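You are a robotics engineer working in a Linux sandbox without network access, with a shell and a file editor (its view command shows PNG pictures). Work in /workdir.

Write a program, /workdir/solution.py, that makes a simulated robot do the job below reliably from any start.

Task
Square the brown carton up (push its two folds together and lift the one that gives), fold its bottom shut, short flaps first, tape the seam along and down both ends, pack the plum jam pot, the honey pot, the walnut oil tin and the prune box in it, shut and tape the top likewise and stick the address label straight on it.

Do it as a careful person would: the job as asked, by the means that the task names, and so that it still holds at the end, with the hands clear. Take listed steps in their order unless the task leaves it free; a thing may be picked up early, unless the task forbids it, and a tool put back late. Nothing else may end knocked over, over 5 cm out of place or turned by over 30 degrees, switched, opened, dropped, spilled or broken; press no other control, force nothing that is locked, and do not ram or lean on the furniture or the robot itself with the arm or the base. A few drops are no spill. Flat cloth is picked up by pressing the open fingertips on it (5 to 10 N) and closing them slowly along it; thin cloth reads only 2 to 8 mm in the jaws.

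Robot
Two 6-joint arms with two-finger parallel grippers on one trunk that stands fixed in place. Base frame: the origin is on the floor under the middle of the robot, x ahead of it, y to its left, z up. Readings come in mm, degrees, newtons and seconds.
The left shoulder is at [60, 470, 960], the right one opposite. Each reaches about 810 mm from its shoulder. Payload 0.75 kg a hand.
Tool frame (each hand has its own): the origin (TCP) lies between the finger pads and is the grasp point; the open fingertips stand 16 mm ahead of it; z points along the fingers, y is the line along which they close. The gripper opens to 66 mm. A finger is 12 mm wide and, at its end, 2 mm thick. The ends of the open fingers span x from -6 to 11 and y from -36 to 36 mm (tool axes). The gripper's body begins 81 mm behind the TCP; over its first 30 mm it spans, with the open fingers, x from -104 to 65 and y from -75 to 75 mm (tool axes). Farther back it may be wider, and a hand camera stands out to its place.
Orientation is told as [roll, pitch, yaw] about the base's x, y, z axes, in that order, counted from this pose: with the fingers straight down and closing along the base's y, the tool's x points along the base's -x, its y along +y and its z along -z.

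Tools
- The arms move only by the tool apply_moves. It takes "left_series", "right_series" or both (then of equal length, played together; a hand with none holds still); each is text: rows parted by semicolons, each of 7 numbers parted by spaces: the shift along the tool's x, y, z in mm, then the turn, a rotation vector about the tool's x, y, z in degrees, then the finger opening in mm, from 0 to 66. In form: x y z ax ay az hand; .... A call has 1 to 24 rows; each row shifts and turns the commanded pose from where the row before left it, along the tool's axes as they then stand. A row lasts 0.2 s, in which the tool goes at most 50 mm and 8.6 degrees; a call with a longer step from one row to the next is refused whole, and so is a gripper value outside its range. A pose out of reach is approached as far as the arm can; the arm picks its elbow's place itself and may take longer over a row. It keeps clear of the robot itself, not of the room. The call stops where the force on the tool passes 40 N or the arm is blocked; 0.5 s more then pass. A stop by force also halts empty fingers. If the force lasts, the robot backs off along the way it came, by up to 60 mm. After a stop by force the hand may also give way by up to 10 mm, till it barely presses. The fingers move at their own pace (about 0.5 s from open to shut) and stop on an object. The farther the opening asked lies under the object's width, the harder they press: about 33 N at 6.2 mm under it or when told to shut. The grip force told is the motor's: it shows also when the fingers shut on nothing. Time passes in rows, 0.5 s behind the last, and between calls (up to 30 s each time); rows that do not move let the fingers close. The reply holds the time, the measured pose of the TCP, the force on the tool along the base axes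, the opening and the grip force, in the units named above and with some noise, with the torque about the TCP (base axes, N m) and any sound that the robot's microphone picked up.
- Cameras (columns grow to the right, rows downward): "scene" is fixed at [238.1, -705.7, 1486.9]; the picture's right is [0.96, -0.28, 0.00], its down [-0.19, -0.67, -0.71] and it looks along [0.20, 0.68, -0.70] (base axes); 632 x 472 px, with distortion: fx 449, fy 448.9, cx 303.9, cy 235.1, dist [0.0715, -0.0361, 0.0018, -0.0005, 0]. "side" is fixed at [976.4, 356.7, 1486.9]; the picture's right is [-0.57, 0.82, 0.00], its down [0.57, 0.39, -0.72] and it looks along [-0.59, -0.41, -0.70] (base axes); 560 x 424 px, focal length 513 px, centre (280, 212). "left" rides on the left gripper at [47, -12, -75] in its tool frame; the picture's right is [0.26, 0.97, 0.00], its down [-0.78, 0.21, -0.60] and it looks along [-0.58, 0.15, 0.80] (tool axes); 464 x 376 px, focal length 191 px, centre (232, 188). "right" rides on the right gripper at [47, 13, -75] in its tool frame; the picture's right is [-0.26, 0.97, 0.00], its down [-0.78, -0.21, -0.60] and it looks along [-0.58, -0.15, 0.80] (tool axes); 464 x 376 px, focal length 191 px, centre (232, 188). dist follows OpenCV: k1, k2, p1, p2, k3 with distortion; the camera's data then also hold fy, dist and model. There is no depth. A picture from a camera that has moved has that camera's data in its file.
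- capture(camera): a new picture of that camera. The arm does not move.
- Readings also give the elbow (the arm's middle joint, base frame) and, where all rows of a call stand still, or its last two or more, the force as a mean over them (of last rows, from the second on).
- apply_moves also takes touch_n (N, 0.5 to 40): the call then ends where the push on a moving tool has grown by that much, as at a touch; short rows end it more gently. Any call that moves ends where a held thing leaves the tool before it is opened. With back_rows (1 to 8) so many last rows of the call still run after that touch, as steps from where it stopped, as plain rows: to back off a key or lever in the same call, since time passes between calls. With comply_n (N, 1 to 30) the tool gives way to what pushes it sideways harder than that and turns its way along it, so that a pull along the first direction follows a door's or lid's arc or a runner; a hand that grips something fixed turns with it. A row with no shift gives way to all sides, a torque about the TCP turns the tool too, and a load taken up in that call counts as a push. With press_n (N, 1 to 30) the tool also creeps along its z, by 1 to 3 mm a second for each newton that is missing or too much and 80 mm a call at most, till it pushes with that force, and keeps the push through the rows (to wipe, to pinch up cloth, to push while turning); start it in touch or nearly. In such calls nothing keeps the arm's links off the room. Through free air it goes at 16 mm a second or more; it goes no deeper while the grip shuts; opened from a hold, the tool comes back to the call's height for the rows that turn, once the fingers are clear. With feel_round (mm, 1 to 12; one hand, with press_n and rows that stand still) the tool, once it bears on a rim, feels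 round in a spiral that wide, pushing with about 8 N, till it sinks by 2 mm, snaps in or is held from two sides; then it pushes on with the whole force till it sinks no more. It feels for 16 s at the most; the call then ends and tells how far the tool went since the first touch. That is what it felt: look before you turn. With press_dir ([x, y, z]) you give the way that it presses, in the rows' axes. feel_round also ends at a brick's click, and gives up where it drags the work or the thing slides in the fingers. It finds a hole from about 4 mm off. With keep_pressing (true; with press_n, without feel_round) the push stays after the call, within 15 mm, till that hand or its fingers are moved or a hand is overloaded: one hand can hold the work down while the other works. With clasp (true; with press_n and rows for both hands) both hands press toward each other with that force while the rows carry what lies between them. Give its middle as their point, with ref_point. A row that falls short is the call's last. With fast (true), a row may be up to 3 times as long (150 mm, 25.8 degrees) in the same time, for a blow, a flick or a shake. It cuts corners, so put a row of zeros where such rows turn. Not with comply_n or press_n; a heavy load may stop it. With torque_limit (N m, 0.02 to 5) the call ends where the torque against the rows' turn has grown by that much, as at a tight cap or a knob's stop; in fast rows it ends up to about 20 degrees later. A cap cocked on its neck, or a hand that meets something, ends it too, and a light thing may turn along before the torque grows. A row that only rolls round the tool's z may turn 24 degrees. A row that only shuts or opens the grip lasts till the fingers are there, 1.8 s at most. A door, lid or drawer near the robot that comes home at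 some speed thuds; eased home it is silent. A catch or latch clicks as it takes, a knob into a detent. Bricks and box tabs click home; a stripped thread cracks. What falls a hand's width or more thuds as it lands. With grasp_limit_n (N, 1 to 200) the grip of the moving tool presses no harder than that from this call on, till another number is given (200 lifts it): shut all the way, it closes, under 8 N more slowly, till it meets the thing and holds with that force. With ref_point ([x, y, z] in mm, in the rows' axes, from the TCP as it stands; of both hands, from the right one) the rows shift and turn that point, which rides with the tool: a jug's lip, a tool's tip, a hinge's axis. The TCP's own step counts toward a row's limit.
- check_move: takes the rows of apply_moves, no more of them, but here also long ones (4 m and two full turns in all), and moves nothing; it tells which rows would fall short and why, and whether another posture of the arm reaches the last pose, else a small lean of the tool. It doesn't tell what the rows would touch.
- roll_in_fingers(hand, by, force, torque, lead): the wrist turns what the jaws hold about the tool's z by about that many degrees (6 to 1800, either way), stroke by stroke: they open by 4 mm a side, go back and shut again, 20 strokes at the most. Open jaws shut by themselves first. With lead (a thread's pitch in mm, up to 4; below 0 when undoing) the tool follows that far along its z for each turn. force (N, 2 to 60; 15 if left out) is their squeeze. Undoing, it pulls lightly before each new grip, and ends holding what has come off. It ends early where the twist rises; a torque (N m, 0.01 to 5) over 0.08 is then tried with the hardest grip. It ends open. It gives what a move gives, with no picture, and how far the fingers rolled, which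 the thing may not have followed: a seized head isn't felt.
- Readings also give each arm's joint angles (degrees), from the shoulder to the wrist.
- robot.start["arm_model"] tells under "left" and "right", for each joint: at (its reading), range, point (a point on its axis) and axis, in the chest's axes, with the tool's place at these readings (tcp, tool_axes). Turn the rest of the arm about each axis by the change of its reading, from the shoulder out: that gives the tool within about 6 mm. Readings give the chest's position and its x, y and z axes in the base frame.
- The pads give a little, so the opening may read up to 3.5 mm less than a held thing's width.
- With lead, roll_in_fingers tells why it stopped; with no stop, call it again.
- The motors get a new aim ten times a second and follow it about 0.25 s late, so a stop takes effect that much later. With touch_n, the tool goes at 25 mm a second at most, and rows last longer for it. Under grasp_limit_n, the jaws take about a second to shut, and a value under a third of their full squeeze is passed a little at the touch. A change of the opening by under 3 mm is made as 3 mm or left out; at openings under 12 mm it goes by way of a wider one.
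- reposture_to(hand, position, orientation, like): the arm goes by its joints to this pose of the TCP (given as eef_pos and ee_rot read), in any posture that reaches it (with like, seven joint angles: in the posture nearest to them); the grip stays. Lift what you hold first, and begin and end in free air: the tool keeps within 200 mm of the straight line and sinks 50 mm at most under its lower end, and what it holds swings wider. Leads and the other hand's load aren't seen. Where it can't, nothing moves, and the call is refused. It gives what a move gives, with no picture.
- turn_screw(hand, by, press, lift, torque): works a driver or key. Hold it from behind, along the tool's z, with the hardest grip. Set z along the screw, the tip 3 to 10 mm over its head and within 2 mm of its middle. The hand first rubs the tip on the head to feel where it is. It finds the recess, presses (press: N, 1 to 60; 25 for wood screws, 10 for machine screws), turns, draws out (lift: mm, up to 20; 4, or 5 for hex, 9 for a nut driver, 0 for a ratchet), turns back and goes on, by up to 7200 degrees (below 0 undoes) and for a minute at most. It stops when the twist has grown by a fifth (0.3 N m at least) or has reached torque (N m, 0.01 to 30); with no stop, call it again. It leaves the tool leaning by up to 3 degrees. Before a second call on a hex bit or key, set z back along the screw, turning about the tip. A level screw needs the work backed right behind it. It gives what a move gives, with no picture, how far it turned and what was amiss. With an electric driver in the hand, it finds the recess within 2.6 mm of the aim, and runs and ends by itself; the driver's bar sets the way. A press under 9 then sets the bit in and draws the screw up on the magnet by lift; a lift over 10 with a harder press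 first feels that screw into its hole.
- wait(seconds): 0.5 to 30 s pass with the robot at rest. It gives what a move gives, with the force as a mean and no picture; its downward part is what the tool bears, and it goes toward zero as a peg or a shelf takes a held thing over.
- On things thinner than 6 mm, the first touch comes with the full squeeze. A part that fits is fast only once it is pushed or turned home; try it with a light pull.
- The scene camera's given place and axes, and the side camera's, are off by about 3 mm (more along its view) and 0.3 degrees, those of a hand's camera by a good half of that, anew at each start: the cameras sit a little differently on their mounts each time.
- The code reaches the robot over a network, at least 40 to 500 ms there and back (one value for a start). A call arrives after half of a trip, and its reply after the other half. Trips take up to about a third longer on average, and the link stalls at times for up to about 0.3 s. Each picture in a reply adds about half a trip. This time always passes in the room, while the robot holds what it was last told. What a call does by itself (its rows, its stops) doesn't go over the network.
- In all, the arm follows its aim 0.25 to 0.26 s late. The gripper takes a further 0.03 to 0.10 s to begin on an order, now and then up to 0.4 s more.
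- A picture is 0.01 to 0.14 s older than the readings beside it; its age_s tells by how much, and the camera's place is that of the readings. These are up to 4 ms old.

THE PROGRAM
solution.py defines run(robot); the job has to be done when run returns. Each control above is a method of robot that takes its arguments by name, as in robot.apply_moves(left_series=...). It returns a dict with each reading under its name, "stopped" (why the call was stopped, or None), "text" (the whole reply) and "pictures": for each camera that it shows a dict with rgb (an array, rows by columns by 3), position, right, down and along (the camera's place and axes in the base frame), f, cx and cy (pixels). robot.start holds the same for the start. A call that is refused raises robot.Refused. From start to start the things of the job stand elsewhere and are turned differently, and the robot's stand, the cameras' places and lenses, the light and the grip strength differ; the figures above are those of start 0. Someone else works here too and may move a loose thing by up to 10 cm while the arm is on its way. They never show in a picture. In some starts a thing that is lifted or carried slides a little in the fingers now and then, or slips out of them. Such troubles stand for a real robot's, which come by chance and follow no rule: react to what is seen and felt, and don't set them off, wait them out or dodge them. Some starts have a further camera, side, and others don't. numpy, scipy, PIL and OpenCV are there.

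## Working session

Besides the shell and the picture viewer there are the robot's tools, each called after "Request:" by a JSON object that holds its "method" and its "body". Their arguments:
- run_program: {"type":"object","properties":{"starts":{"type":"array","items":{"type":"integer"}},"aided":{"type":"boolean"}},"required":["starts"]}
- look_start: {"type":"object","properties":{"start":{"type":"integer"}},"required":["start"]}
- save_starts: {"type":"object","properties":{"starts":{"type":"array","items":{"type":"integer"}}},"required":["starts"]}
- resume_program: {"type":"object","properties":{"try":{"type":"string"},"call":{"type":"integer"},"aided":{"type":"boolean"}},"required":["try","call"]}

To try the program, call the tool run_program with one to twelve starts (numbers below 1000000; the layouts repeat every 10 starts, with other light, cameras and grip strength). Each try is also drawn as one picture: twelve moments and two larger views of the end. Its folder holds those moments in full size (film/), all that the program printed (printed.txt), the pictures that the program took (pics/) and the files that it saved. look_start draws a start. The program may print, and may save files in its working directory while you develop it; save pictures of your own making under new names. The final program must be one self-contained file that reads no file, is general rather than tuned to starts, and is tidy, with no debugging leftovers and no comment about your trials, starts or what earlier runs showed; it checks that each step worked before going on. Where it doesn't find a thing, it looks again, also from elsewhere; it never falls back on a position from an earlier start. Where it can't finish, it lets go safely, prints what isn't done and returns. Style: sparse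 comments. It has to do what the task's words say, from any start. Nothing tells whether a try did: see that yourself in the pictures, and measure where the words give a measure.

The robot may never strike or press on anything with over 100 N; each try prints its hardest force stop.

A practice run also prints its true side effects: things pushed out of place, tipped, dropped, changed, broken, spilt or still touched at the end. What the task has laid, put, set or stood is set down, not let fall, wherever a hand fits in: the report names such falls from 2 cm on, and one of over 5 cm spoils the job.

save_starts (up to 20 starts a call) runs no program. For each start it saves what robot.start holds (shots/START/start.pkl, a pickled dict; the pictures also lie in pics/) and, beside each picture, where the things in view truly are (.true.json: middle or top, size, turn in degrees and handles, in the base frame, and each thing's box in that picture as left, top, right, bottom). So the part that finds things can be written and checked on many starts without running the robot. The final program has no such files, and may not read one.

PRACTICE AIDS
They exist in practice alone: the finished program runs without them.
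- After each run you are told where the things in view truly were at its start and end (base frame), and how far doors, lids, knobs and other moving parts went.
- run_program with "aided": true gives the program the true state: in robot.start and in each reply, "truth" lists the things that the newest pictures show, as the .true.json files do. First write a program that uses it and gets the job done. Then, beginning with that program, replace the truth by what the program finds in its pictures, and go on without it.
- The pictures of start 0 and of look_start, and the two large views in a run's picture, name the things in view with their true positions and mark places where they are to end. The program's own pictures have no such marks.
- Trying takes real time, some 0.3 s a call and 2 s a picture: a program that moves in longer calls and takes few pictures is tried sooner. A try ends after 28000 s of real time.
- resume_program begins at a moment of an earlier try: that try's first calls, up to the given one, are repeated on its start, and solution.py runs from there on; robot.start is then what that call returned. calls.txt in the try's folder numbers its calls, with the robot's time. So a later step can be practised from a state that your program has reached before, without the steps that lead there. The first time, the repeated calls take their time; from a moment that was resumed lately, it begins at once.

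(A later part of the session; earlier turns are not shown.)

```bash
cd /workdir && cat src/h_shut.py src/i_tape.py
```

```text
class Shutting:
    """Folding the flaps of the carton's upper end. Places are given along the seam, toward the left arm, and up."""

    @property
    def top(self):
        return Pose(self.carton.pose.p + HEIGHT / 2 * Z, rot_z(self.carton.pose.yaw))

    @property
    def end(self):
        return TOP if self.carton.pose.R[2, 2] > 0 else BOTTOM

    @property
    def short_flaps(self):
        return {self.left: 'left', self.right: 'right'}

    @property
    def long_flaps(self):
        return dict(zip(self.arms, LONG[::-self.end]))

    def fold_of(self, side):
        return self.carton.folds[side, self.end]

    def expect(self, fold, *sides, **others):
        """Looks whether these flaps have come to about this angle. Other flaps are taken to be at the angles given."""
        self.look(self.carton.but(folds={(side, self.end): angle for side, angle in (dict.fromkeys(sides, fold) | others).items()}))
        self.review(*[(side, self.end) for side in sides])
        return all(abs(self.fold_of(side) - fold) < 22 for side in sides)

    def beside(self, side, R, inward, up, along=0.0, finger=0.0):
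        """Tool pose with the inner fingertip at this place from the middle of a crease."""
        hinge = self.carton.hinge(side, self.end)
        point = TIP + Y * np.sign(hinge.R[:, 1] @ R[:, 1]) * finger
        return Pose.placing(point, hinge @ vec(along, inward, up), R)

    def folding(self, side, R, angle, radius, along=0.0, grip=OPEN, sense=1, share=1.0):
        """Waypoint at which a fingertip holds a flap at this angle, from outside (sense 1) or from inside."""
        normal = sense * vec(0, cosd(angle), -sind(angle))
        _, inward, up = radius * vec(0, sind(angle), cosd(angle)) - (4 if grip else 7) * normal
        torque = (5.8 if side in SHORT else 9.0) * (12 + 0.33 * abs(angle))
        push = self.carton.hinge(side, self.end).R @ normal * share * torque / radius
        return self.beside(side, R, inward, up, along, grip / 2), grip, push

    def over_flap(self, side, tilt, lean=0.0, roll=1):
        return self.carton.hinge(side, self.end).R @ rot_y(lean) @ rot_x(tilt) @ axes(-Z, x=roll * X)

    def over_short_flap(self, arm):
        return self.over_flap('left', 13, 16) if arm is self.left else self.over_flap('right', 14)

    def over_long_flap(self, arm):
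        return self.over_flap(self.long_flaps[arm], *((18, 0) if arm is self.left else (8, -28)), roll=-1)

    def spread(self, sides, turn, angle=-75):
        """Bends two opposite flaps outward, both at once so that the carton stays where it is."""
        near = lambda arm, inward, up: self.beside(sides[arm], turn(arm), inward, up, finger=OPEN / 2)
        bent = lambda arm, k, share=1.0: self.folding(sides[arm], turn(arm), k, 55, sense=-1, share=share)
        self.come_to(lambda: {arm: (OPEN, [near(arm, 33, 110), near(arm, 30, 55), bent(arm, angle)[0]]) for arm in self.arms})
        self.follow({arm: [near(arm, 33, 105), near(arm, 30, 62)] for arm in self.arms}, speed=15)
        self.lead({arm: [near(arm, 25, 55), near(arm, 12, 55)] for arm in self.arms})
        self.lead({arm: [bent(arm, k) for k in np.linspace(0, angle, 7)] for arm in self.arms}, limit=25)
        self.follow({arm: [bent(arm, angle + 25, 0), near(arm, -15, 110)] for arm in self.arms}, speed=12)
        return self.expect(angle / 2, *sides.values())

    def spread_flaps(self):
        """Makes room for the hand that packs."""
        self.centre()
        persist(lambda: self.spread(self.short_flaps, self.over_short_flap), 'the short flaps do not stay open')
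        persist(lambda: self.spread(self.long_flaps, self.over_long_flap), 'the long flaps do not stay open')

    def fold_short_flaps(self, angle=113):
        sides, turn = self.short_flaps, self.over_short_flap
        near = lambda arm, inward, up: self.beside(sides[arm], turn(arm), inward, up, finger=OPEN / 2)
        bent = lambda arm, k, share=1.0: self.folding(sides[arm], turn(arm), k, 52, share=share)
        out = FLAP * sind(min(0, *map(self.fold_of, SHORT))) - 26
        self.come_to(lambda: {arm: (OPEN, [near(arm, out, 95), near(arm, out, 50), bent(arm, angle)[0]]) for arm in self.arms})
        self.lead({arm: [near(arm, out, 85), near(arm, out, 58)] + [near(arm, k, 51) for k in np.arange(out + 8, -15, 19)]
                   for arm in self.arms})
        self.lead({arm: [bent(arm, k) for k in (-3, 15, 35, 60, 85, 100, angle)] for arm in self.arms}, limit=20)
        self.follow({arm: [bent(arm, 90, 0.3), bent(arm, 60, 0), near(arm, 35, 100)] for arm in self.arms}, speed=10)
        return self.expect(61, *SHORT)

    def closing(self, arm, angle, share=1.0):
        """Waypoint of a shut hand that folds its long flap."""
        turn, along = (slanted(-70, -32), 40) if arm is self.left else (slanted(55, -30), -20)
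        radius = np.interp(angle, (-30, 20, 48, 88), (54, 60, 60, 50))
        return self.folding(self.long_flaps[arm], self.top.R @ turn, angle, radius, along, 0, share=share)

    def come_behind(self, arm, *onward):
        """Brings a shut hand to the outside of its long flap, in a posture that suits the poses ahead."""
        side, touch = self.long_flaps[arm], self.closing(arm, 0)[0]
        near = lambda out, up: touch + self.carton.hinge(side, self.end).R @ vec(0, FLAP * sind(min(0, self.fold_of(side))) - out, up)
        self.approach(arm, 0, [near(31, 4), near(7, -9), touch, self.closing(arm, 88)[0], *onward])
        self.lead({arm: near(19, -6)})
        self.settle({arm: near(7, -9)}, tolerance=3, tries=3)

    def arc(self, arm, angles):
        return [self.closing(arm, angle) for angle in angles if angle > min(-1, self.fold_of(self.long_flaps[arm]))]

    def anchoring(self, along, up):
        """Pose in which the right hand's pads, which alone grip card, bear on its half of the top."""
        return self.top @ at_tip(vec(along, -30, up), axes(heading(55, -45), x=heading(145)))

    def holding(self, across, up, grip, push):
        """Waypoint of the right hand over the far end of the seam."""
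        return self.top @ at_tip(vec(66, across, up), slanted(40, -36)), grip, -push * Z

    def fold_first_flap(self):
        """The left hand lies across both short flaps till the right hand's long flap covers them."""
        left, right, side = self.left, self.right, self.long_flaps[self.right]
        bar = lambda up, push, along=-58: (self.top @ at_tip(vec(along, 48, up), axes(heading(180, -38), x=-Y)), 0, -push * Z)
        self.come_behind(right, self.anchoring(-20, 4), self.holding(0, 7, OPEN, 0)[0])
        self.approach(left, 0, [bar(95, 0)[0], bar(-9, 0)[0]])
        self.look()
        self.lead({left: [bar(66, 0), bar(46, 0), bar(26, 2), bar(8, 4), bar(-5, 7), bar(-9, 9)]})
        self.lead({right: self.arc(right, (-30, -15, 0))}, limit=25, free=Z)
        self.lead({right: self.arc(right, (12, 24, 36, 48))}, limit=25)
        caught = self.expect(48, side, left=90, right=90)
        self.move(left, [bar(22, 0), bar(95, 0, -40)], speed=12)
        if not caught:
            return False
        self.lead({right: self.arc(right, (60, 75, 88)) + [self.closing(right, 90, 1.5)]}, limit=25)
        return self.expect(90, side)

    def fold_second_flap(self):
        left, right = self.left, self.right
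        anchor = self.anchoring(-20, 4)
        self.move(right, (anchor, 0, -9 * Z))
        self.come_behind(left)
        arc = self.arc(left, (-30, -15, 0, 12, 24, 36, 48, 60, 75, 88)) + [self.closing(left, 90, 1.5)]
        self.lead({right: [(anchor, 0, -9 * Z - push * (1, 1, 0)) for _, _, push in arc], left: arc}, limit=25, free=Z)
        if self.expect(90, self.long_flaps[left]):
            return True
        self.back_off(left)
        return False

    def hold_seam(self):
        """The right hand takes both long flaps over."""
        left, right = self.left, self.right
        self.move(right, self.closing(right, 88, 0.6))
        self.lead({right: [self.holding(-28, 13, 0, 3), self.holding(-26, 14, OPEN, 3), self.holding(-10, 14, OPEN, 3),
                           self.holding(0, 13, OPEN, 3), self.holding(0, 7, OPEN, 12)]})
        self.press({right: -20 * Z}, rest=1)
        self.move(left, [(left.aim + 30 * Z, 0, 0 * Z), left.aim.ahead(-60) + 50 * Z], speed=15)
        return self.expect(90, *LONG)

    def fold_long_flaps(self):
        if self.fold_first_flap() and (self.fold_second_flap() or self.fold_second_flap()) and self.hold_seam():
            return True
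        for arm in self.arms:
            self.back_off(arm)
        sprung = {(side, self.end): min(self.fold_of(side), 60 if side in SHORT else 48) for side in LONG + SHORT}
        self.look_again(self.carton.but(folds=sprung))
        self.review(*sprung)
        self.centre()
        return False

    def shut(self):
        self.centre()
        persist(self.fold_short_flaps, 'the short flaps do not fold')
        persist(self.fold_long_flaps, 'the long flaps do not fold')
GUN_WEIGHT = 4.5
HANDLE_WIDTH = 21.8
USUAL_HOLD = Pose((183, 33.5, 2), rot_y(-41) @ rot_z(180))


def tape_shown(views, face):
    """By how much the middle of a face is more orange than its sides, in each picture that shows it."""
    patches = face @ (block((-8, 8), (-12, 12), (0, 0), step=3) + np.outer((0, 45, -45), Y)[:, None])
    for view in views:
        seen = view.sample(view.image, patches)
        chroma, free = sum(tones(seen)[1:]), seen[..., 3] > 250
        if unit(view.pose.p - face.p) @ face.R[:, 2] > 0.2 and free[0].mean() > 0.3 and free[1:].mean() > 0.15:
            yield np.median(chroma[0][free[0]]) - np.median(chroma[1:][free[1:]])


class Taping:
    gun_home = None

    def gun_routes(self, gun):
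        grasps = [gun @ Pose((182, 33.5, -1), rot_x(-lean) @ rot_y(-slant) @ rot_z(180))
                  for slant in (36, 29, 22) for lean in (18, 15, 21, 12, 24, 9)]
        grasp = self.roomy(self.left, grasps, 22)[0]
        return [[grasp.ahead(-60) + 20 * Z, grasp]]

    def holds_gun(self):
        return 15 < self.left.width < 28

    def pried(self):
        """By how many degrees a push on the roller has levered the handle askew between the pads."""
        return 3.8 * max(0, self.left.width - HANDLE_WIDTH)

    def check_hold(self):
        """Sees how the gun lies in the fingers."""
        left, last = self.left, self.hold
        require(self.holds_gun(), 'the tape gun has slipped out of the hand')
        hold = lambda values: Pose(vec(last.p[0], *USUAL_HOLD.p[1:]) + values[3:],
                                   rot_z(values[1]) @ rot_x(values[2]) @ rot_y(values[0]) @ last.R)
        shape = lambda values: THINGS['tape gun'].at(left.pose @ hold(values).inv)
        starts = itertools.product((0, 12, -12), {self.pried(), -self.pried()})
        match = Match([self.view('left', whole=True)], shape, (8, 2, 2, 4, 1, 2), slack=0.3).fit(starts)
        if match.quality > 0.55:
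            self.hold = Pose(hold(match.values).p, rot_y(match.values[0]) @ last.R)
        left.load, left.push_at = self.hold.inv @ GUN, self.hold.inv.p

    def drop_grip(self):
        left = self.left
        self.move(left, (left.aim + left.lag, 45, 0 * Z), rest=3)
        left.unload()
        self.move(left, [left.aim.ahead(-30), left.aim.ahead(-60) + 30 * Z], speed=12)

    def take_gun(self):
        left = self.left
        left.grip = 44
        self.find('tape gun')
        grasp = self.close_in(left, 'tape gun', self.gun_routes, wrist=1)[1]
        self.gun_home = self.gun_home or self.places['tape gun']
        self.move(left, [grasp.ahead(-45), grasp.ahead(-15)], speed=12)
        self.settle({left: grasp}, tolerance=2)
        self.set_grip(left, 0)
        self.hold = USUAL_HOLD
        if self.holds_gun():
            left.load = self.hold.inv @ GUN
            inward = (left.shoulder - grasp.p) * vec(1, 1, 0)
            drawn = lambda reach, up: grasp + unit(inward) * max(0, norm(inward) - reach) + up * Z
            # The shoulder cannot lift the gun at full stretch.
            self.move(left, [(drawn(615, 8), 0, Z), (drawn(604, 35), 0, GUN_WEIGHT * Z), drawn(598, 80), drawn(560, 200)], speed=10)
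        if not self.holds_gun():
            self.drop_grip()
        return self.holds_gun()

    def rolling(self, along, up, slope, forward=0.0, upward=0.0):
        """Waypoint with the roller's axle at this place by the seam and the gun's handle rising at this slope."""
        gun = self.top @ Pose((along, 0, up + 2), rot_x(90) @ rot_z(slope))
        return gun @ self.hold, 0, self.top.R @ vec(forward, 0, GUN_WEIGHT + upward)

    def roll(self, *stations, give=None):
        """Along the direction `give` the aim stays with the roller, so that it bears with the station's push alone."""
        left, roller = self.left, self.hold.inv.p
        for pose, grip, push in (self.rolling(*station) for station in stations):
            if give is not None:
                levered = sind(self.pried()) * norm(np.cross(left.pose.R @ roller, give)) * np.sign(push @ give)
                pose += give * np.clip((left.pose @ roller - pose @ roller) @ give - levered, -16, 16)
                left.lag -= give * (left.lag @ give)
            self.lead({left: (pose, grip, push)}, free=give)

    def tape_near_end(self):
        left, right, seam = self.left, self.right, self.top.R[:, 0]
        self.travel(left, [self.rolling(*station)[0] for station in
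                           ((-150, -42, 95), (-124, 0, 90), (-110, 22, 85), (0, 12, 80), (110, 12, 60), (124, -40, 25))], wrist=1)
        self.check_hold()
        self.settle({left: self.rolling(-140, -47, 95)[0]}, tolerance=2.5)
        self.roll((-127, -47, 95), (-123, -47, 95, 3))
        self.roll((-124, -47, 95, 6), *[(-124, up, 95, 6.5, 2) for up in (-45, -33, -20, -8)], (-124, 1, 95, 5, 2), give=seam)
        self.roll((-122, 8, 94, 1, 2))
        self.check_hold()
        self.roll((-118, 17, 92, 1, 2), (-108, 20, 90, 1, 1), (-98, 14, 88, 1, -3))
        self.roll((-94, 12, 88, 2, -7), (-80, 12, 88, 2, -7), give=Z)
        self.check_hold()
        self.move(right, [(right.aim + 25 * Z, OPEN, 0 * Z), right.aim.ahead(-50) + vec(50, -60, 20)], speed=15)

    def tape_far_end(self):
        left, right, seam = self.left, self.right, self.top.R[:, 0]
        self.approach(right, 0, [self.anchoring(-50, 50), self.anchoring(-50, 0)])
        self.look()
        self.check_hold()
        self.lead({right: [self.anchoring(-50, 22), (self.anchoring(-50, 6), 0, -4 * Z)]})
        self.press({right: -11 * Z})
        self.roll((98, 12, 60, 2, -6), (108, 12, 54, 2, -6), give=Z)
        self.roll((120, 13, 44, 2, -2), (134, 6, 35, 1, -1), (134, -9, 31, 0, -1), (126, -11, 30, -1, -1))
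        self.roll((124, -10, 30, -4), *[(124, up, 30, -7, -1) for up in (-8, -19, -31, -42)], give=seam)
        self.check_hold()
        self.move(left, [self.rolling(*station) for station in ((150, -42, 35), (185, -25, 42), (180, 55, 42))], speed=10)
        self.back_off(right)

    def run_tape(self):
        self.tape_near_end()
        self.roll(*[(along, 12, slope, 2, -7) for along, slope in ((-55, 85), (-28, 85), (0, 85), (30, 80), (60, 72), (85, 66))], give=Z)
        self.tape_far_end()

    def return_gun(self):
        left = self.left
        self.check_hold()
        places = [self.gun_home @ Pose(-shift * Y, rot_z(-turn)) @ Pose(self.hold.p, rot_x(-lean) @ self.hold.R)
                  for lean in range(6, 28, 3) for turn in (0, 3, 6) for shift in (0, 8, 16)]
        place = self.roomy(left, places, 16)[0]
        self.travel(left, [place + 120 * Z, place], wrist=1)
        self.lead({left: [place + up * Z for up in (60, 30, 14, 6)]})
        self.move(left, (place + left.lag, 0, 0 * Z), rest=1)
        self.drop_grip()
        self.spot('tape gun', [self.view('left')]) or self.find('tape gun')

    def is_taped(self):
        """Looks at both ends and at the seam."""
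        self.assume(self.carton.but(taped=(self.end,)))
        self.come_to_ends()
        faces = [Pose((along, 0, 2)) for along in (-80, 0, 80)] + [Pose((113.5 * sign, 0, -18), rot_y(90 * sign)) for sign in (1, -1)]
        shown = lambda: [max(tape_shown(self.pictures, self.top @ face), default=0) > 0.2 for face in faces]
        if not all(shown()[:3]):
            self.pictures.append(self.peer(self.left, self.top.p, 230))
        return all(shown())

    def press_seam(self):
        """Holds the carton for another strip of tape."""
        self.centre()
        if self.expect(90, *LONG):
            self.approach(self.right, OPEN, [self.holding(0, up, OPEN, 0)[0] for up in (60, 5)])
            self.lead({self.right: [self.holding(0, 25, OPEN, 0), self.holding(0, 7, OPEN, 6)]})
            self.press({self.right: -20 * Z}, rest=1)
        else:
            persist(self.fold_long_flaps, 'the long flaps do not fold')

    def tape(self):
        for attempt in range(3):
            if attempt:
                self.press_seam()
            persist(self.take_gun, 'the tape gun does not stay in the hand')
            try:
                self.run_tape()
            except Failure:
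                self.move(self.left, (self.left.aim.ahead(-30) + 50 * Z, 0, GUN_WEIGHT * Z), speed=10)
                self.back_off(self.right)
            self.return_gun()
            if self.is_taped():
                return
        raise Failure('the tape does not show along the seam and down both ends')
```

```bash
cd /workdir && cat src/j_turn.py src/k_pack.py src/l_label.py src/m_job.py; cat dev/job.py dev/load.py
```

```text
TURNING_PLACE = Pose((415, -25, TABLE), rot_z(66))
ROLLING_AXIS = Pose((420, -25, 925), rot_z(85))
CLASP_HEIGHT = 20.0
CLASP_TILT = 36.0  # steep enough for the hands to clear the goods and the robot's platform


class Turning:
    """Moving the carton between both hands' fingertips. Tilted fingers may slip, so in the air they are level."""

    @property
    def footing(self):
        return Pose((*self.carton.pose.p[:2], TABLE), self.top.R)

    def clasping(self, place, roll, tilt, out=0.0, force=12.0):
        """Waypoints of both hands on the end walls of the carton, rolled by this much from bottom up."""
        frame = place @ Pose(R=rot_x(180 - roll))
        height = CLASP_HEIGHT - 10 * np.sign(tilt) * (1 - cosd(tilt))  # the hand pivots on the finger that touches
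        waypoints = {}
        for arm, sign in zip(self.arms, (1, -1)):
            tip = frame @ vec(sign * (113.5 + 10 * sind(abs(tilt)) + out), 0, height)
            pose = at_tip(tip, frame.R @ axes(vec(-sign * cosd(tilt), 0, sind(tilt)), y=-Z))
            waypoints[arm] = arm.within_reach(pose, 572, Z, tip), 16, -sign * force * frame.R[:, 0]
        return waypoints

    def upright(self, end, place, up, tilt, *rest):
        """Such waypoints for the carton on, or this far over, a place on the table."""
        middle = place + (HEIGHT / 2 + (2 if end == TOP else FLAP) + up) * Z
        return self.clasping(middle, 90 + 90 * end, -end * tilt, *rest)

    def together(self, steps):
        return {arm: [step[arm] for step in steps] for arm in self.arms}

    def bear(self, steps, speed=14.0, **options):
        """Moves the clasping hands in one go, aimed ahead by their present lag."""
        lags = {arm: arm.lag for arm in self.arms}
        self.follow({arm: [(pose + lags[arm], *rest) for pose, *rest in route] for arm, route in self.together(steps).items()},
                    speed=speed, **options)
        for arm in self.arms:
            arm.lag = lags[arm]
        return norm(self.left.pose @ TIP - self.right.pose @ TIP) > 210

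    def turning(self):
        """Waypoints that drag the carton to where there is room, that roll it over, and that lower it."""
        return ([self.upright(BOTTOM, TURNING_PLACE, 1, tilt) for tilt in (CLASP_TILT, 10)],
                [self.clasping(ROLLING_AXIS - ROLLING_AXIS.R @ rot_x(180 - roll) @ (CLASP_HEIGHT * Z), roll, 0) for roll in range(0, 181, 15)],
                [self.upright(TOP, TURNING_PLACE, *each) for each in ((60, 6), (25, 13), (8, 14))])

    def come_to_ends(self):
        """Brings the hands to both ends of the carton, in postures that suit the way ahead."""
        way = sum(self.turning(), []) if self.end == BOTTOM else [self.upright(TOP, STATIONS[TOP], 0, CLASP_TILT)]
        first = lambda: self.upright(self.end, self.footing, 38, CLASP_TILT, 40)
        self.come_to(lambda: {arm: (16, [step[arm][0] for step in (first(), *way)]) for arm in (self.right, self.left)})

    def clasp(self):
        self.come_to_ends()
        here = lambda up, *rest: self.upright(self.end, self.footing, up, CLASP_TILT, *rest)
        self.lead(self.together([here(10, 16, 0)]), speed=15)
        self.settle({arm: pose for arm, (pose, *_) in here(0, 8).items()}, tolerance=2.5)
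        self.lead(self.together([here(0, 0, 2), here(0)]))
        return here(-3 * self.end)

    def unclasp(self, place, tilt):
        self.bear([self.upright(self.end, place, -3, tilt, 0, 0), self.upright(self.end, place, 0, tilt, 18, 0)], speed=6)
        self.bear([self.upright(self.end, place, 55, max(tilt, 30), 55, 0)])

    def moved_to(self, place):
        return self.carton.but(place @ self.footing.inv @ self.carton.pose)

    def is_at(self, place, distance, angle):
        return (np.array(place.gap(self.footing)) < (distance, angle)).all()

    def centre(self):
        """Slides the carton back to its station if it has strayed."""
        station = STATIONS[self.end]
        for _ in range(2):
            if not self.is_at(station, 16, 7):
                self.bear([self.clasp(), self.upright(self.end, station, -3 * self.end, CLASP_TILT)])
                self.unclasp(station, CLASP_TILT)
                if not self.look(self.moved_to(station)):
                    self.look_again(self.carton)

    def roll_over(self):
        """One go at turning the carton from bottom up to top up. Returns whether the hands have kept it."""
        place, (drag, rolling, lowering) = TURNING_PLACE, self.turning()
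        turned = self.carton.but(place @ Pose((HEIGHT / 2 + 2) * Z), folds={(side, TOP): 0.0 for side in LONG + SHORT})
        held = self.bear([self.clasp(), *drag])
        self.look(self.moved_to(place))
        if not (held and self.is_at(place, 15, 8)):
            self.unclasp(place, 10)
            self.look_again(self.carton)
            return False
        if not (self.bear(rolling[:1]) and self.bear(rolling[1:]) and self.bear(lowering)):
            for arm in self.arms:
                self.back_off(arm)
            self.look_again(self.carton, turned)
            return False
        self.bear([self.upright(TOP, place, -3, 14)], speed=6, rest=1)
        self.assume(turned)
        self.bear([self.upright(TOP, each, -3, CLASP_TILT) for each in (place, STATIONS[TOP])])
        self.unclasp(STATIONS[TOP], CLASP_TILT)
        if not self.look(self.moved_to(STATIONS[TOP])):
            self.look_again(self.carton)
        return True

    def turn_over(self):
        persist(lambda: self.roll_over() or self.end == TOP, 'the carton slips out of the hands')
# Where each thing goes, along and across the seam, and the turns and leans with which the hand fits in there.
SLOTS = {'plum jam pot': (5, -44, [(85, 18)]), 'honey pot': (5, 44, [(90, -13)]),
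         'walnut oil tin': (70, 0, [(180, 14), (0, -13)]), 'prune box': (-62, 0, [(0, 14), (180, -11)])}


class Packing:
    def over_slot(self, name, hold, up):
        pose = self.footing @ Pose((*SLOTS[name][:2], 7)) @ hold + up * Z
        return self.left.within_reach(pose, 565 if up > 80 else 575, unit(np.cross(Z, self.left.shoulder - pose.p)), pose.p)

    def picks(self, name, thing):
        """Poses that take the thing with room for the hand and the least tilt, each with its pose in the slot."""
        holds, tilts = {}, {}
        for tilt, (turn, lean) in itertools.product((0, 8, -8, 15, -15), SLOTS[name][2]):
            hold = Pose((GOODS[name][2] - 6) * Z, axes(vec(-sind(lean), 0, -cosd(lean)), x=X))
            for angle in self.footing.yaw + turn + np.arange(-120, 121, 20) if 'pot' in name else (thing.yaw, thing.yaw + 180):
                pick, placed_hold = Pose(thing.p, rot_z(angle)) @ hold.turned(tilt * X, hold.p), Pose(R=rot_z(turn)) @ hold
                if self.left.can_follow(self.packing_route(name, pick, placed_hold)):
                    holds[pick], tilts[pick] = placed_hold, abs(tilt)
        picks = self.roomy(self.left, holds, 16, 120)
        return {pick: holds[pick] for pick in picks if tilts[pick] == tilts[picks[0]]}

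    def packing_route(self, name, pick, hold):
        return [pick + 70 * Z, pick, pick + 190 * Z] + [self.over_slot(name, hold, up) for up in (175, 120, 0)]

    def holds_good(self, name):
        return abs(self.left.width - GOODS[name][1]) < 7

    def lower_in(self, name, hold):
        """Returns whether the thing has come down on the carton's floor."""
        left, over = self.left, lambda up: self.over_slot(name, hold, up)
        self.look()
        self.move(left, over(120), speed=25)
        self.lead({left: [over(up) for up in (90, 76, 74)]}, speed=15)
        self.lead({left: [over(up) for up in (45, 20)]}, speed=10)
        if left.pose.p[2] < over(38).p[2]:
            self.settle({left: over(1)}, tolerance=3)
        if left.pose.p[2] < over(14).p[2]:
            return True
        self.move(left, [left.aim + 40 * Z, over(120), over(175)], speed=15)
        return False

    def pack(self, name):
        left, width, holds = self.left, GOODS[name][1], {}

        def routes(thing):
            holds.clear()
            holds.update(self.picks(name, thing))
            return [self.packing_route(name, *each) for each in holds.items()]

        left.grip = min(OPEN, width + 22)
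        pick = self.close_in(left, name, routes)[1]
        hold = holds[min(holds, key=lambda each: each.gap(pick)[1])]
        self.lead({left: [pick + up * Z for up in (65, 45, 30, 12, 0)]})
        self.set_grip(left, 0)
        for waypoint in (pick + 25 * Z, [pick + 190 * Z, self.over_slot(name, hold, 175)]):
            if self.holds_good(name):
                self.move(left, waypoint, speed=25)
        if not self.holds_good(name):
            self.set_grip(left, OPEN)
            self.back_off(left)
            return False
        if not (self.lower_in(name, hold) or self.lower_in(name, hold)):
            self.move(left, [pick + 190 * Z, pick + 20 * Z])
            self.settle({left: pick})
            self.set_grip(left, OPEN)
            raise Failure(f'the {name} does not go down into the carton')
        self.set_grip(left, width + 9)
        self.move(left, [left.aim + 30 * Z] + [self.over_slot(name, hold, up) for up in (100, 150)], speed=15, rest=1)
        self.look()
        return True

    def pack_all(self):
        self.spread_flaps()
        for name in GOODS:
            self.centre()
            self.travel(self.right, at_tip(vec(440, -190, 1010), slanted(100, -45)))
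            persist(lambda: self.pack(name), f'the {name} does not stay in the hand')
PINCH = -43.0  # where along the label the fingertips hold it


def held_label(root, values):
    """The outline of a label that droops from the fingers, turned and shifted in them."""
    turn, bend, curl, along, across = values
    flat = THINGS['label'].edges
    flat = placed(Pose(R=rot_z(turn)) @ Pose((along - PINCH, across, 0)), flat[flat[:, 0, 0] > PINCH + 8])
    reach, side, _ = flat[:, 0].T
    edges = np.array([piece @ rot_y(bend + curl * x / 100).T for piece, x in zip(flat, reach)])
    chord = bend + curl * reach / 200
    edges[:, 0] = np.c_[reach * cosd(chord), side, -reach * sind(chord)]
    return placed(root, edges), []


class Labelling:
    @property
    def label_place(self):
        return self.top @ Pose((0, -32, 1))

    def pinching(self, label, along, up, slope):
        """Pose of the right hand at the near end of a label, fingers over and under it."""
        return label @ at_tip(vec(along, 0, up), axes(heading(0, -slope), y=Z))

    def dabbing(self, along, up, across=0):
        return self.label_place @ at_tip(vec(along, across, up), slanted(-110, -45))

    def take_label(self):
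        right = self.right
        right.grip = 24
        self.find('label')
        route = lambda label: [self.pinching(label, *each, 30) for each in ((-72, 60), (-68, 0), (PINCH, 0), (-50, 110))]
        self.close_in(right, 'label', lambda label: [route(label)], wrist=-1)
        label = self.note('label', self.places['label'])
        at = lambda along, up: self.pinching(label, along, up, 30)
        self.lead({right: [at(-72, 40), at(-70, 20), at(-68, 0)]})
        self.settle({right: at(-64, 0)})
        self.settle({right: at(PINCH, 0)}, tolerance=2)
        self.set_grip(right, 0)
        self.move(right, [at(-45, 10), at(-48, 25), at(-50, 50), at(-50, 110)], speed=8)

    def bring_label(self):
        """Holds the label over the carton. Returns how it lies in the fingers, or None if it is not there."""
        right = self.right
        right.load = block((-38, 38), (-40, 0), (16, 110))
        self.travel(right, [self.pinching(self.label_place, *each) for each in ((-40, 110, 10), (-40, 60, 10), (PINCH, 3, 26))], wrist=-1)
        right.unload()
        self.come_to(lambda: {self.left: (30, [self.dabbing(60, 110, 90), self.dabbing(35, 0)])})
        root = right.pose @ Pose(TIP, axes(Y, x=Z))
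        match = Match(self.pictures, lambda values: held_label(root, values), (5, 8, 12, 3, 2), 'white')
        turn, _, _, along, across = match.fit(itertools.product((0, -14, 14), (3,), (20, 45))).values
        return Pose(PINCH * X, rot_z(turn)) @ Pose((along - PINCH, across, 0)) if match.quality > 0.45 else None

    def lay_label(self, offset):
        """The label's far half is laid on the carton and pressed on before the fingers let go of its near end."""
        left, right, dab = self.left, self.right, self.dabbing
        at = lambda *place: self.pinching(self.label_place @ offset.inv, *place)
        self.lead({right: [at(*each) for each in ((-40, 70, 10), (-40, 50, 10), (-41, 35, 12), (-42, 20, 18), (-43, 8, 24), (-43, 5, 25))]}, rest=1)
        self.lead({left: [dab(45, 50, 20), dab(35, 20), (dab(35, 2), 30, -3 * Z)]})
        self.press({left: -8 * Z}, rest=1)
        self.move(right, (right.aim + 5 * Z, 14), rest=2)
        self.move(right, [at(-62, 12, 25), at(-80, 25, 25)], speed=5, rest=1)
        self.move(right, at(-130, 80, 25))
        for along in (10, -15, -45, 50):
            self.move(left, [(left.aim + 20 * Z, 30, 0 * Z), dab(along, 18)])
            self.move(left, (dab(along, 0), 30, -8 * Z), rest=1)
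        self.move(left, [(left.aim + 30 * Z, 30, 0 * Z), dab(0, 120, 40)])

    def check_label(self):
        for attempt in range(3):
            picture = self.peer(self.left, self.label_place.p, 220, attempt)
            self.look()
            match = THINGS['label'].refine([picture, *self.pictures], self.label_place + Z, (0, -15, 15), rise=2)
            if match.good:
                return require(match.pose.gap(self.label_place)[1] < 6, 'the label is stuck on askew')
        raise Failure('the label is not to be seen on the carton')

    def label(self):
        for attempt in range(3):
            self.take_label()
            offset = self.bring_label()
            if offset or not self.spot('label', self.views() + [self.peer(self.right, self.places['label'].p)]):
                break
        self.lay_label(offset or self.bring_label() or Pose())
        self.check_label()
class Job(Squaring, Shutting, Taping, Turning, Packing, Labelling, Sight):
    def steps(self):
        return [('find the things', self.survey), ('square the carton up', self.square_up),
                ('shut the bottom', self.shut), ('tape the bottom', self.tape), ('turn the carton over', self.turn_over),
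                ('pack the goods', self.pack_all), ('shut the top', self.shut), ('tape the top', self.tape),
                ('stick the label on', self.label)]

    def clear_hands(self):
        """Lets go of what the fingers still hold or press and takes the hands away."""
        for arm in self.arms:
            with contextlib.suppress(Failure):
                self.move(arm, (arm.aim, max(arm.grip, min(OPEN, arm.width + 14)), 0 * Z), rest=3)
                arm.unload()
                self.back_off(arm)


def run(robot):
    job = Job(robot)
    steps = job.steps()
    for number, (_, step) in enumerate(steps):
        try:
< truncated lines 291-386 >
...if r else ' LOST')); return r
    def bring_label(s):
        r=super().bring_label(); print(f'LABEL{s.n}',r and (r.p,round(r.yaw,1))); return r
def _logged(name,sub=False):
    def f(s,*a,**k):
        if sub and name!='centre' or name=='centre' and not s.is_at(STATIONS[s.end],16,7): s.mark('- '+name)
        r=getattr(Job,name)(s,*a,**k)
        if r is not None and not r: print(f'FALSE{s.n} {name} {[x for x in a if isinstance(x,(str,int))]}')
        return r
    setattr(Watch,name,f)
for _n in 'catch_flap raise_flap spread fold_short_flaps fold_first_flap fold_second_flap hold_seam lower_in'.split(): _logged(_n)
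for _n in 'open_sleeve make_square centre fold_long_flaps take_gun run_tape return_gun roll_over pack press_seam'.split(): _logged(_n,True)
class DryJob(DevMixin,Job):
    def survey(s):
        T={}; layout=int(sys.argv[1])%10; s.fixed={}; s.places={}
        for f in _g.glob(f'/workdir/shots/{layout}/pics/*.true.json')+_g.glob(f'/workdir/shots/1{layout}/pics/*.true.json'):
            for t in json.load(open(f))['things']: T[t['name']]=t
        set_cal(s.arms,pickle.load(open('/workdir/dev/cal3.pkl','rb')))
        for a,q in zip(s.arms,SURVEY[[0,2]]): s.swing(a,q); a.camera=cam_aim(a,0*Z,Z,Y).inv
        c=T['brown carton']; s.assume(lying(*c['centre'][:2],c['yaw']+90))
        x,y,w={0:(724,195,5),5:(710,190,5),6:(703,182,0),7:(708,193,0),8:(708,175,-3),9:(690,187,4)}.get(layout,(692,186,0))
        s.note('tape gun',Pose.placing(vec(103,60.5,0),vec(x-5,y-12,769),rot_z(w)@np.column_stack([Y,X,-Z])))
        for n in [*GOODS,'label']: s.note(n,true_place(T,n,Pose()))
    def view(s,*a,**k): return None
    def mark(s,tag=''): pass
def dry_stubs(G):
    class M:
        def __init__(s,views,shape,spread,*a,**k): s.values=s.doubt=np.zeros(len(spread)); s.quality=1; s.score=9; s.support=99
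        def fit(s,starts=None): return s
    G['Match']=M; G['tape_shown']=lambda *a:[1]; G['Thing'].tint=lambda *a:1
def main(robot,first=0,last=99,resume=None,hybrid=False,steps=None,cls=None):
    dry=type(robot).__name__=='Fake'; cls=(cls if cls and issubclass(cls,DryJob) else DryJob) if dry else cls or Watch; t0=time.time(); out='all done'
    if dry: dry_stubs(globals())
    with contextlib.redirect_stdout(sys.stdout if dry else open('dev.txt','w',buffering=1)):
        b=cls.resume(robot,*resume) if resume and not dry else cls(robot)
        for k,(name,step) in enumerate(steps(b) if steps and not dry else b.steps()):
            if not (first<=k<=last or dry): continue
            try: step()
            except Exception as e:
                if dry: raise
                out=f'FAILED {name} at {b.n}: {e!r}'; print(out,''.join(traceback.format_tb(e.__traceback__)[-6:]))
                try: b.views(*b.arms)
                except Exception: pass
                break
            b.mark(f'{k} {name} real{time.time()-t0:.0f} cpu{time.process_time():.0f}')
        b.clear_hands()
    print(out); return b
import glob as _g
for _f in sorted(_g.glob('/workdir/src/*.py')): exec(compile(open(_f).read(),_f,'exec'))
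import pickle,os,json,time,sys
np.set_printoptions(precision=1,suppress=True,linewidth=200)
def fake_body(n):
    class R: start=pickle.load(open(f'/workdir/shots/{n}/start.pkl','rb'))
    return Body(R)
def set_cal(arms,values):
    for arm,own in zip(arms,values.reshape(2,18)):
        arm.offsets, arm.mount = own[:6], Pose.small(own[12:]); arm.base = Pose(arm.shoulder) @ Pose.small(own[6:12]) @ Pose(-arm.shoulder); arm.pose=arm.pose_at(arm.q)
def ortho(v,z,x0,x1,y0,y1,s,grid=50):
    xs=np.arange(x1,x0,-1/s); ys=np.arange(y1,y0,-1/s)
    P=np.stack([*np.meshgrid(xs,ys,indexing='ij'),np.full((len(xs),len(ys)),z)],-1); uv=v.project(P).astype(np.float32)
    im=cv2.remap(v.rgb[:,:,::-1].copy(),uv[...,0],uv[...,1],cv2.INTER_CUBIC)
    if grid:
        for x in range(int(np.ceil(x0/grid)*grid),int(x1),grid):
            cv2.line(im,(0,int((x1-x)*s)),(im.shape[1],int((x1-x)*s)),(255,255,0),1); cv2.putText(im,str(x),(2,int((x1-x)*s)-2),0,0.4,(255,255,255))
        for y in range(int(np.ceil(y0/grid)*grid),int(y1),grid):
            cv2.line(im,(int((y1-y)*s),0),(int((y1-y)*s),im.shape[0]),(255,255,0),1); cv2.putText(im,str(y),(int((y1-y)*s)+2,12),0,0.4,(255,255,255))
    return im
def tile(ims,cols,path='/workdir/tmp/a.png',scale=1):
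    h=max(i.shape[0] for i in ims); w=max(i.shape[1] for i in ims)
    ims=[cv2.copyMakeBorder(i,0,h-i.shape[0],0,w-i.shape[1],0) for i in ims]; ims+=[np.zeros_like(ims[0])]*(-len(ims)%cols)
    im=np.vstack([np.hstack(ims[i:i+cols]) for i in range(0,len(ims),cols)])
    cv2.imwrite(path,cv2.resize(im,None,fx=scale,fy=scale,interpolation=cv2.INTER_AREA if scale<1 else cv2.INTER_CUBIC))
def load_view(path):
    d=pickle.load(open(path,'rb')); v=View.__new__(View); v.__dict__.update(d); v.pose=Pose(*d['pose']); v.arm=d['arm']; v.name=v.arm or ('scene' if v.rgb.shape[1]>600 else 'side')
    if 'free' in d: v.image=np.dstack([cv2.GaussianBlur(v.rgb,(0,0),0.6),cv2.imdecode(d['free'],0)])
    return v
class DevMixin:
    """call counting, marks, truth, saved views"""
    n=0; truth={}
    def call(s,control,**k):
        r=super().call(control,**k); s.n+=1; s.last=r; s.last_control=control
        if r.get('truth'): s.truth={t['name'].replace('brown carton','c'):t for t in r['truth']}
        if control!='capture':
            pickle.dump((s.n,r['t'],bool(r.get('stopped')),[(a.q,a.aim_q,a.force,np.array(r.get(a.name+'_torque',[0,0,0])),a.width) for a in s.arms]),open('log.pkl','ab'))
            extra=[l for l in r['text'].split('\n') if l.strip() and not l.startswith(('t:','left_','right_','chest')) and 'joints allow' not in l and 'stops so far' not in l]
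            if extra or r.get('stopped'): print('  >>',s.n,str(r.get('stopped'))[:70],[e[:110] for e in extra if not e.startswith('stopped')])
        return r
    def mark(s,tag=''):
        if s.last_control=='capture': s.call('wait',seconds=0.5)
        def flat(o):
            if isinstance(o,Pose): return ('#P',o.p,o.R)
            if isinstance(o,Arm): return ('#A',o.name)
            if isinstance(o,dict): return {flat(k):flat(v) for k,v in o.items()}
            if isinstance(o,list): return [flat(v) for v in o]
            if type(o).__name__ in globals() and hasattr(o,'__dict__') and not isinstance(o,type): return ('#O',type(o).__name__,flat(o.__dict__))
            if isinstance(o,tuple): return ('#T',tuple(flat(v) for v in o))
            return o
        st=flat({k:v for k,v in s.__dict__.items() if k not in('robot','last','arms','left','right','pictures') and k[0]!='_'}); arms=[flat(a.__dict__) for a in s.arms]
        pickle.dump((st,arms),open(f'state_{s.n}.pkl','wb')); print('MARK',tag,s.n)
    @classmethod
    def resume(cls,robot,run,n):
        s=cls.__new__(cls); st,arms=pickle.load(open(f'/workdir/runs/{run}/state_{n}.pkl','rb'))
        s.arms=[Arm.__new__(Arm),Arm.__new__(Arm)]; s.left,s.right=s.arms
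        def un(o):
            if isinstance(o,tuple):
                if o[0]=='#P': return Pose(o[1],o[2])
                if o[0]=='#A': return s.arms[o[1]=='right']
                if o[0]=='#T': return tuple(un(v) for v in o[1])
                if o[0]=='#O': x=globals()[o[1]].__new__(globals()[o[1]]); x.__dict__.update(un(o[2])); return x
            if isinstance(o,dict): return {un(k):un(v) for k,v in o.items()}
            if isinstance(o,list): return [un(v) for v in o]
            return o
        for a,d in zip(s.arms,arms): a.__dict__.update(un(d))
        s.__dict__.update(un(st)); s.robot=robot
        for a in s.arms:
            if not hasattr(a,'sent'): a.sent=a.aim_nominal; a.push=np.zeros(3); a.push_at=TIP
            if not hasattr(a,'lag'): a.lag=np.zeros(3)
            if not hasattr(a,'slip'): a.slip=np.zeros(6)
            if not hasattr(a,'load'): a.load=np.zeros((0,3))
        if not hasattr(s,'things'): s.things={'goods':[(Pose((450,310,770)),vec(130,100,32))],'gun':[(Pose((677,211,769)),vec(63,154,29))],'feeder':[(Pose((445,-340,778)),vec(80,60,38))]}
        if robot is not None: s.last=robot.start
        return s
    def pic(s,cam,tag=None):
        name=cam if isinstance(cam,str) else cam.name
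        return s.view(name)
    def keep(s,v,tag=None):
        pickle.dump(dict(free=cv2.imencode('.png',v.image[...,3])[1],q=getattr(v,'q',None),on_tool=v.arm and (v.on_tool.p,v.on_tool.R),qs=[a.q for a in s.arms],rgb=v.rgb,lens=v.lens,dist=v.dist,pose=(v.pose.p,v.pose.R),arm=v.arm and v.arm.name,truth=s.truth,tools=[(a.pose.p,a.pose.R,a.width) for a in s.arms]),open(f'v{s.n:04d}{"_"+tag if tag else ""}.pkl','wb'))
    def show(s,tag='',*names):
        o=[''.join(w[0] for w in n.split()[1:])+f"={t['now']:.0f}" for n,t in s.truth.items() if 'now' in t]
        c=s.truth.get('c'); print(tag,s.n,(c['centre'],c['yaw'],c['tilt']) if c else '',' '.join(o),*[(t['centre'],t['yaw'],t['tilt']) for n,t in s.truth.items() if any(k in n for k in names)])
    def snap(s,tag='',guess=None,cams=('scene',)):
        t={}
        for c in cams: s.pic(c); t.update(s.truth)
        s.truth=t
        if type(s.robot).__name__=='Fake': s.c=guess or s.c; s.things['carton']=s.c.boxes(); return s.c
        s.c=true_carton(t,guess or s.c); s.things['carton']=s.c.boxes(); print(tag,s.n,desc(s.c)); return s.c
    def st(s,a,tag=''): print(' ',tag,a.name[0],a.pose.p,'e',a.pose.p-a.aim.p,'de',to_rotvec(a.pose.R@a.aim.R.T),'f',a.force,'w',a.width,'q',a.q.round().astype(int))
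    def goto(s,a,pose,flip=False):
        q=[q for q in a.solutions(pose) if (q[4]<0)==flip]
        if not q: raise Failure(f'no posture {pose.p}')
        s.swing(a,q[0])
class Dev(DevMixin,Traveller):
    @classmethod
    def fresh(cls,robot,n):
        s=cls(robot); set_cal(s.arms,pickle.load(open(f'/workdir/dev/cal{n}.pkl','rb')))
        dx,dy,dw={3:(2,-6,-0.6),14:(5.5,0.5,0.3)}[n]; g=(Pose((473+dx,-40+dy,0),rot_z(dw))@Pose((-473,40,0))).inv
        for a in s.arms: a.base=g@a.base; a.pose=a.pose_at(a.q)
        return s
def tip(p,R): return Pose.placing(TIP,np.asarray(p,float),R)
def cam_aim(a,pos,target,down):
    cam=Pose(vec(47,-12,-75),axes(vec(-.58,.15,.8),x=vec(.26,.97,0))) if a.name=='left' else Pose(vec(47,13,-75),axes(vec(-.58,-.15,.8),x=vec(-.26,.97,0)))
    return Pose(pos,axes(np.asarray(target,float)-pos,y=np.asarray(down,float)))@cam.inv
def gunpose(p,az,beta):
    t=heading(az); return Pose(p,np.column_stack([cosd(beta)*t+sind(beta)*Z,-sind(beta)*t+cosd(beta)*Z,np.cross(t,Z)]))
def look_pose(a,pos,target,down=Z,off=18):
    P=cam_aim(a,pos,target,down); right=unit(np.cross(down,np.asarray(target,float)-pos))
    return P.turned(-off*right,np.asarray(pos,float))
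def rate(a,poses):
    o=[]
    for q in a.solutions(poses[0]):
        p=a.track(dense(poses),q)
        if p is not None: o.append((round(min(a.margin(x) for x in p)),round(min(abs(x[4]) for x in p)),bool(q[4]<0),p))
    return o
def gap(a,qa,ga,c,qc,gc):
    from scipy.spatial.distance import cdist
    (A,ra),(B,rb)=a.shell(qa,ga),c.shell(qc,gc); return (cdist(A,B)-ra[:,None]-rb).min()
def read_log(run):
    o=[]; f=open(_g.glob(f'/workdir/runs/{run}*/log.pkl')[0],'rb')
    while True:
        try: o.append(pickle.load(f))
        except EOFError: return o
def jac(a,q):
    P=a.nominal(q); J=[]
    for e in np.eye(6):
        Q=a.nominal(q+0.01*e); J.append(np.r_[(Q.p-P.p)/1000/np.radians(0.01),to_rotvec(Q.R@P.R.T)/0.01])
    return np.array(J).T
def true_carton(truth,guess):
    """fit the model to the listed parts"""
    obs=[]; folds=dict(guess.folds); sh=guess.shear
    for n,t in truth.items():
        w=n.split()
        if w[0]!='c' or len(w)==2: continue
        if len(w)==1: obs.append((lambda c:c.wall('front').p,t['centre']))
        elif w[2]=='wall': obs.append((lambda c,s=w[1]:c.wall(s).p,t['centre'])); sh=t['now'] if w[1]!='back' else 180-t['now']
        else:
            e=TOP if w[2]=='top' else BOTTOM; folds[w[1],e]=t['now']
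            obs.append((lambda c,s=w[1],e=e:c.hinge(s,e).p,t['pivot'])); obs.append((lambda c,s=w[1],e=e:c.flap(s,e)@vec(0,0,38),t['centre']))
    mk=lambda x:Carton(guess.pose@Pose.small(x),sh,folds)
    r=least_squares(lambda x:np.concatenate([f(mk(x))-p for f,p in obs]+[1e-3*x]),np.zeros(6))
    if np.abs(r.fun).max()>2.5: print('  truth fit',np.abs(r.fun).max().round(1))
    return mk(r.x)
def desc(c):
    P=c.pose; return f"p{P.p} az{P.yaw:.1f} up{P.R[:,2].round(2).tolist()} sh{c.shear:.0f} "+' '.join(f"{s[0]}{'t' if e>0 else 'b'}={v:.0f}" for (s,e),v in c.folds.items() if abs(v)>2)
def lying(x,y,yaw=0,shear=2): 
    c=Carton(Pose(R=axes(X,x=Y)),shear); return c.but(Pose((x,y,742),rot_z(yaw))@Pose(-c.wall('front').p)@c.pose)
def upright(x,y,az,shear=90,folds=None,end=BOTTOM,gap=0): return Carton(Pose((x,y,0),rot_z(az)@rot_x(180*(end==BOTTOM))),shear,folds).resting(gap)
GUNPTS=np.vstack([block((-12,170),(0,30),(-29,29),step=25),block((174,294),(23,43),(-20,20),step=25)]+[vec(103,60,0)+50*heading(a)+Z*z for a in range(0,360,30) for z in (-25,25)])
def true_gun(t,guess):
    t=t['red tape gun']
    def f(x):
        G=guess@Pose.small(x); r=[G@vec(140,50.5,0)-t['centre'],(np.degrees(np.arccos(np.clip(-G.R[2,2],-1,1)))-t['tilt'])*np.ones(1),1e-2*x]
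        if abs(G.R[2,0])<0.93: r.append(cosd(np.degrees(np.arcsin(G.R[2,0])))*wrap(G.yaw-180-t['yaw'])*np.ones(1))
        else: r.append(np.zeros(1))
        if 'handles' in t: r.append(G@vec(234,33.5,0)-t['handles'][0])
        return np.concatenate(r)
    return guess@Pose.small(least_squares(f,np.zeros(6)).x)

def load_survey(run):
    """body with calibration, live views, merged truth"""
    n=int(run.split('start')[1]); b=fake_body(n if n<20 else 0); vs=[]; T={}
    set_cal(b.arms,pickle.load(open(f'/workdir/runs/{run}/cal.pkl','rb')))
    for p in sorted(_g.glob(f'/workdir/runs/{run}/v*.pkl')):
        d=pickle.load(open(p,'rb')); v=View.__new__(View); v.rgb,v.lens,v.dist=d['rgb'],d['lens'],d['dist']; v.arm={'left':b.left,'right':b.right}.get(d['arm']); v.tag=p[:-4].split('_')[-1]; v.truth=d['truth']
        v.name=d['arm'] or ('scene' if v.rgb.shape[1]>600 else 'side'); v.qs=d['qs']; v.widths=[t[2] for t in d['tools']]
        if v.arm: v.q=d['q']; v.on_tool=Pose(*d['on_tool'])
        else: v.told=Pose(*d['pose'])
        v.locate(); vs.append(v); T.update(d['truth'])
    return b,vs,T
def prep(b,v):
    for a,q,w in zip(b.arms,v.qs,v.widths): a.q=q; a.pose=a.pose_at(q); a.width=w
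    v.blot_out([p for a in b.arms for p in a.bodies(a is v.arm)])
def overlay(v,edges,boxes=(),scale=1):
    im=cv2.resize(v.rgb[:,:,::-1].copy(),None,fx=scale,fy=scale,interpolation=cv2.INTER_CUBIC); ok=~hidden(edges[:,0],v.pose.p,boxes)&(v.sample(v.image,edges[None,:,0])[0,:,3]>0)
    for m,t,_ in edges[ok]:
        a,c=((v.project(np.array([m-0.6*t,m+0.6*t]))+0.5)*scale-0.5)*16
        if min(a.min(),c.min())>-5000: cv2.line(im,tuple(a.astype(int)),tuple(c.astype(int)),(255,255,0),1,cv2.LINE_AA,4)
    return im
exec(compile(open('/workdir/dev/job.py').read(),'/workdir/dev/job.py','exec'))
```

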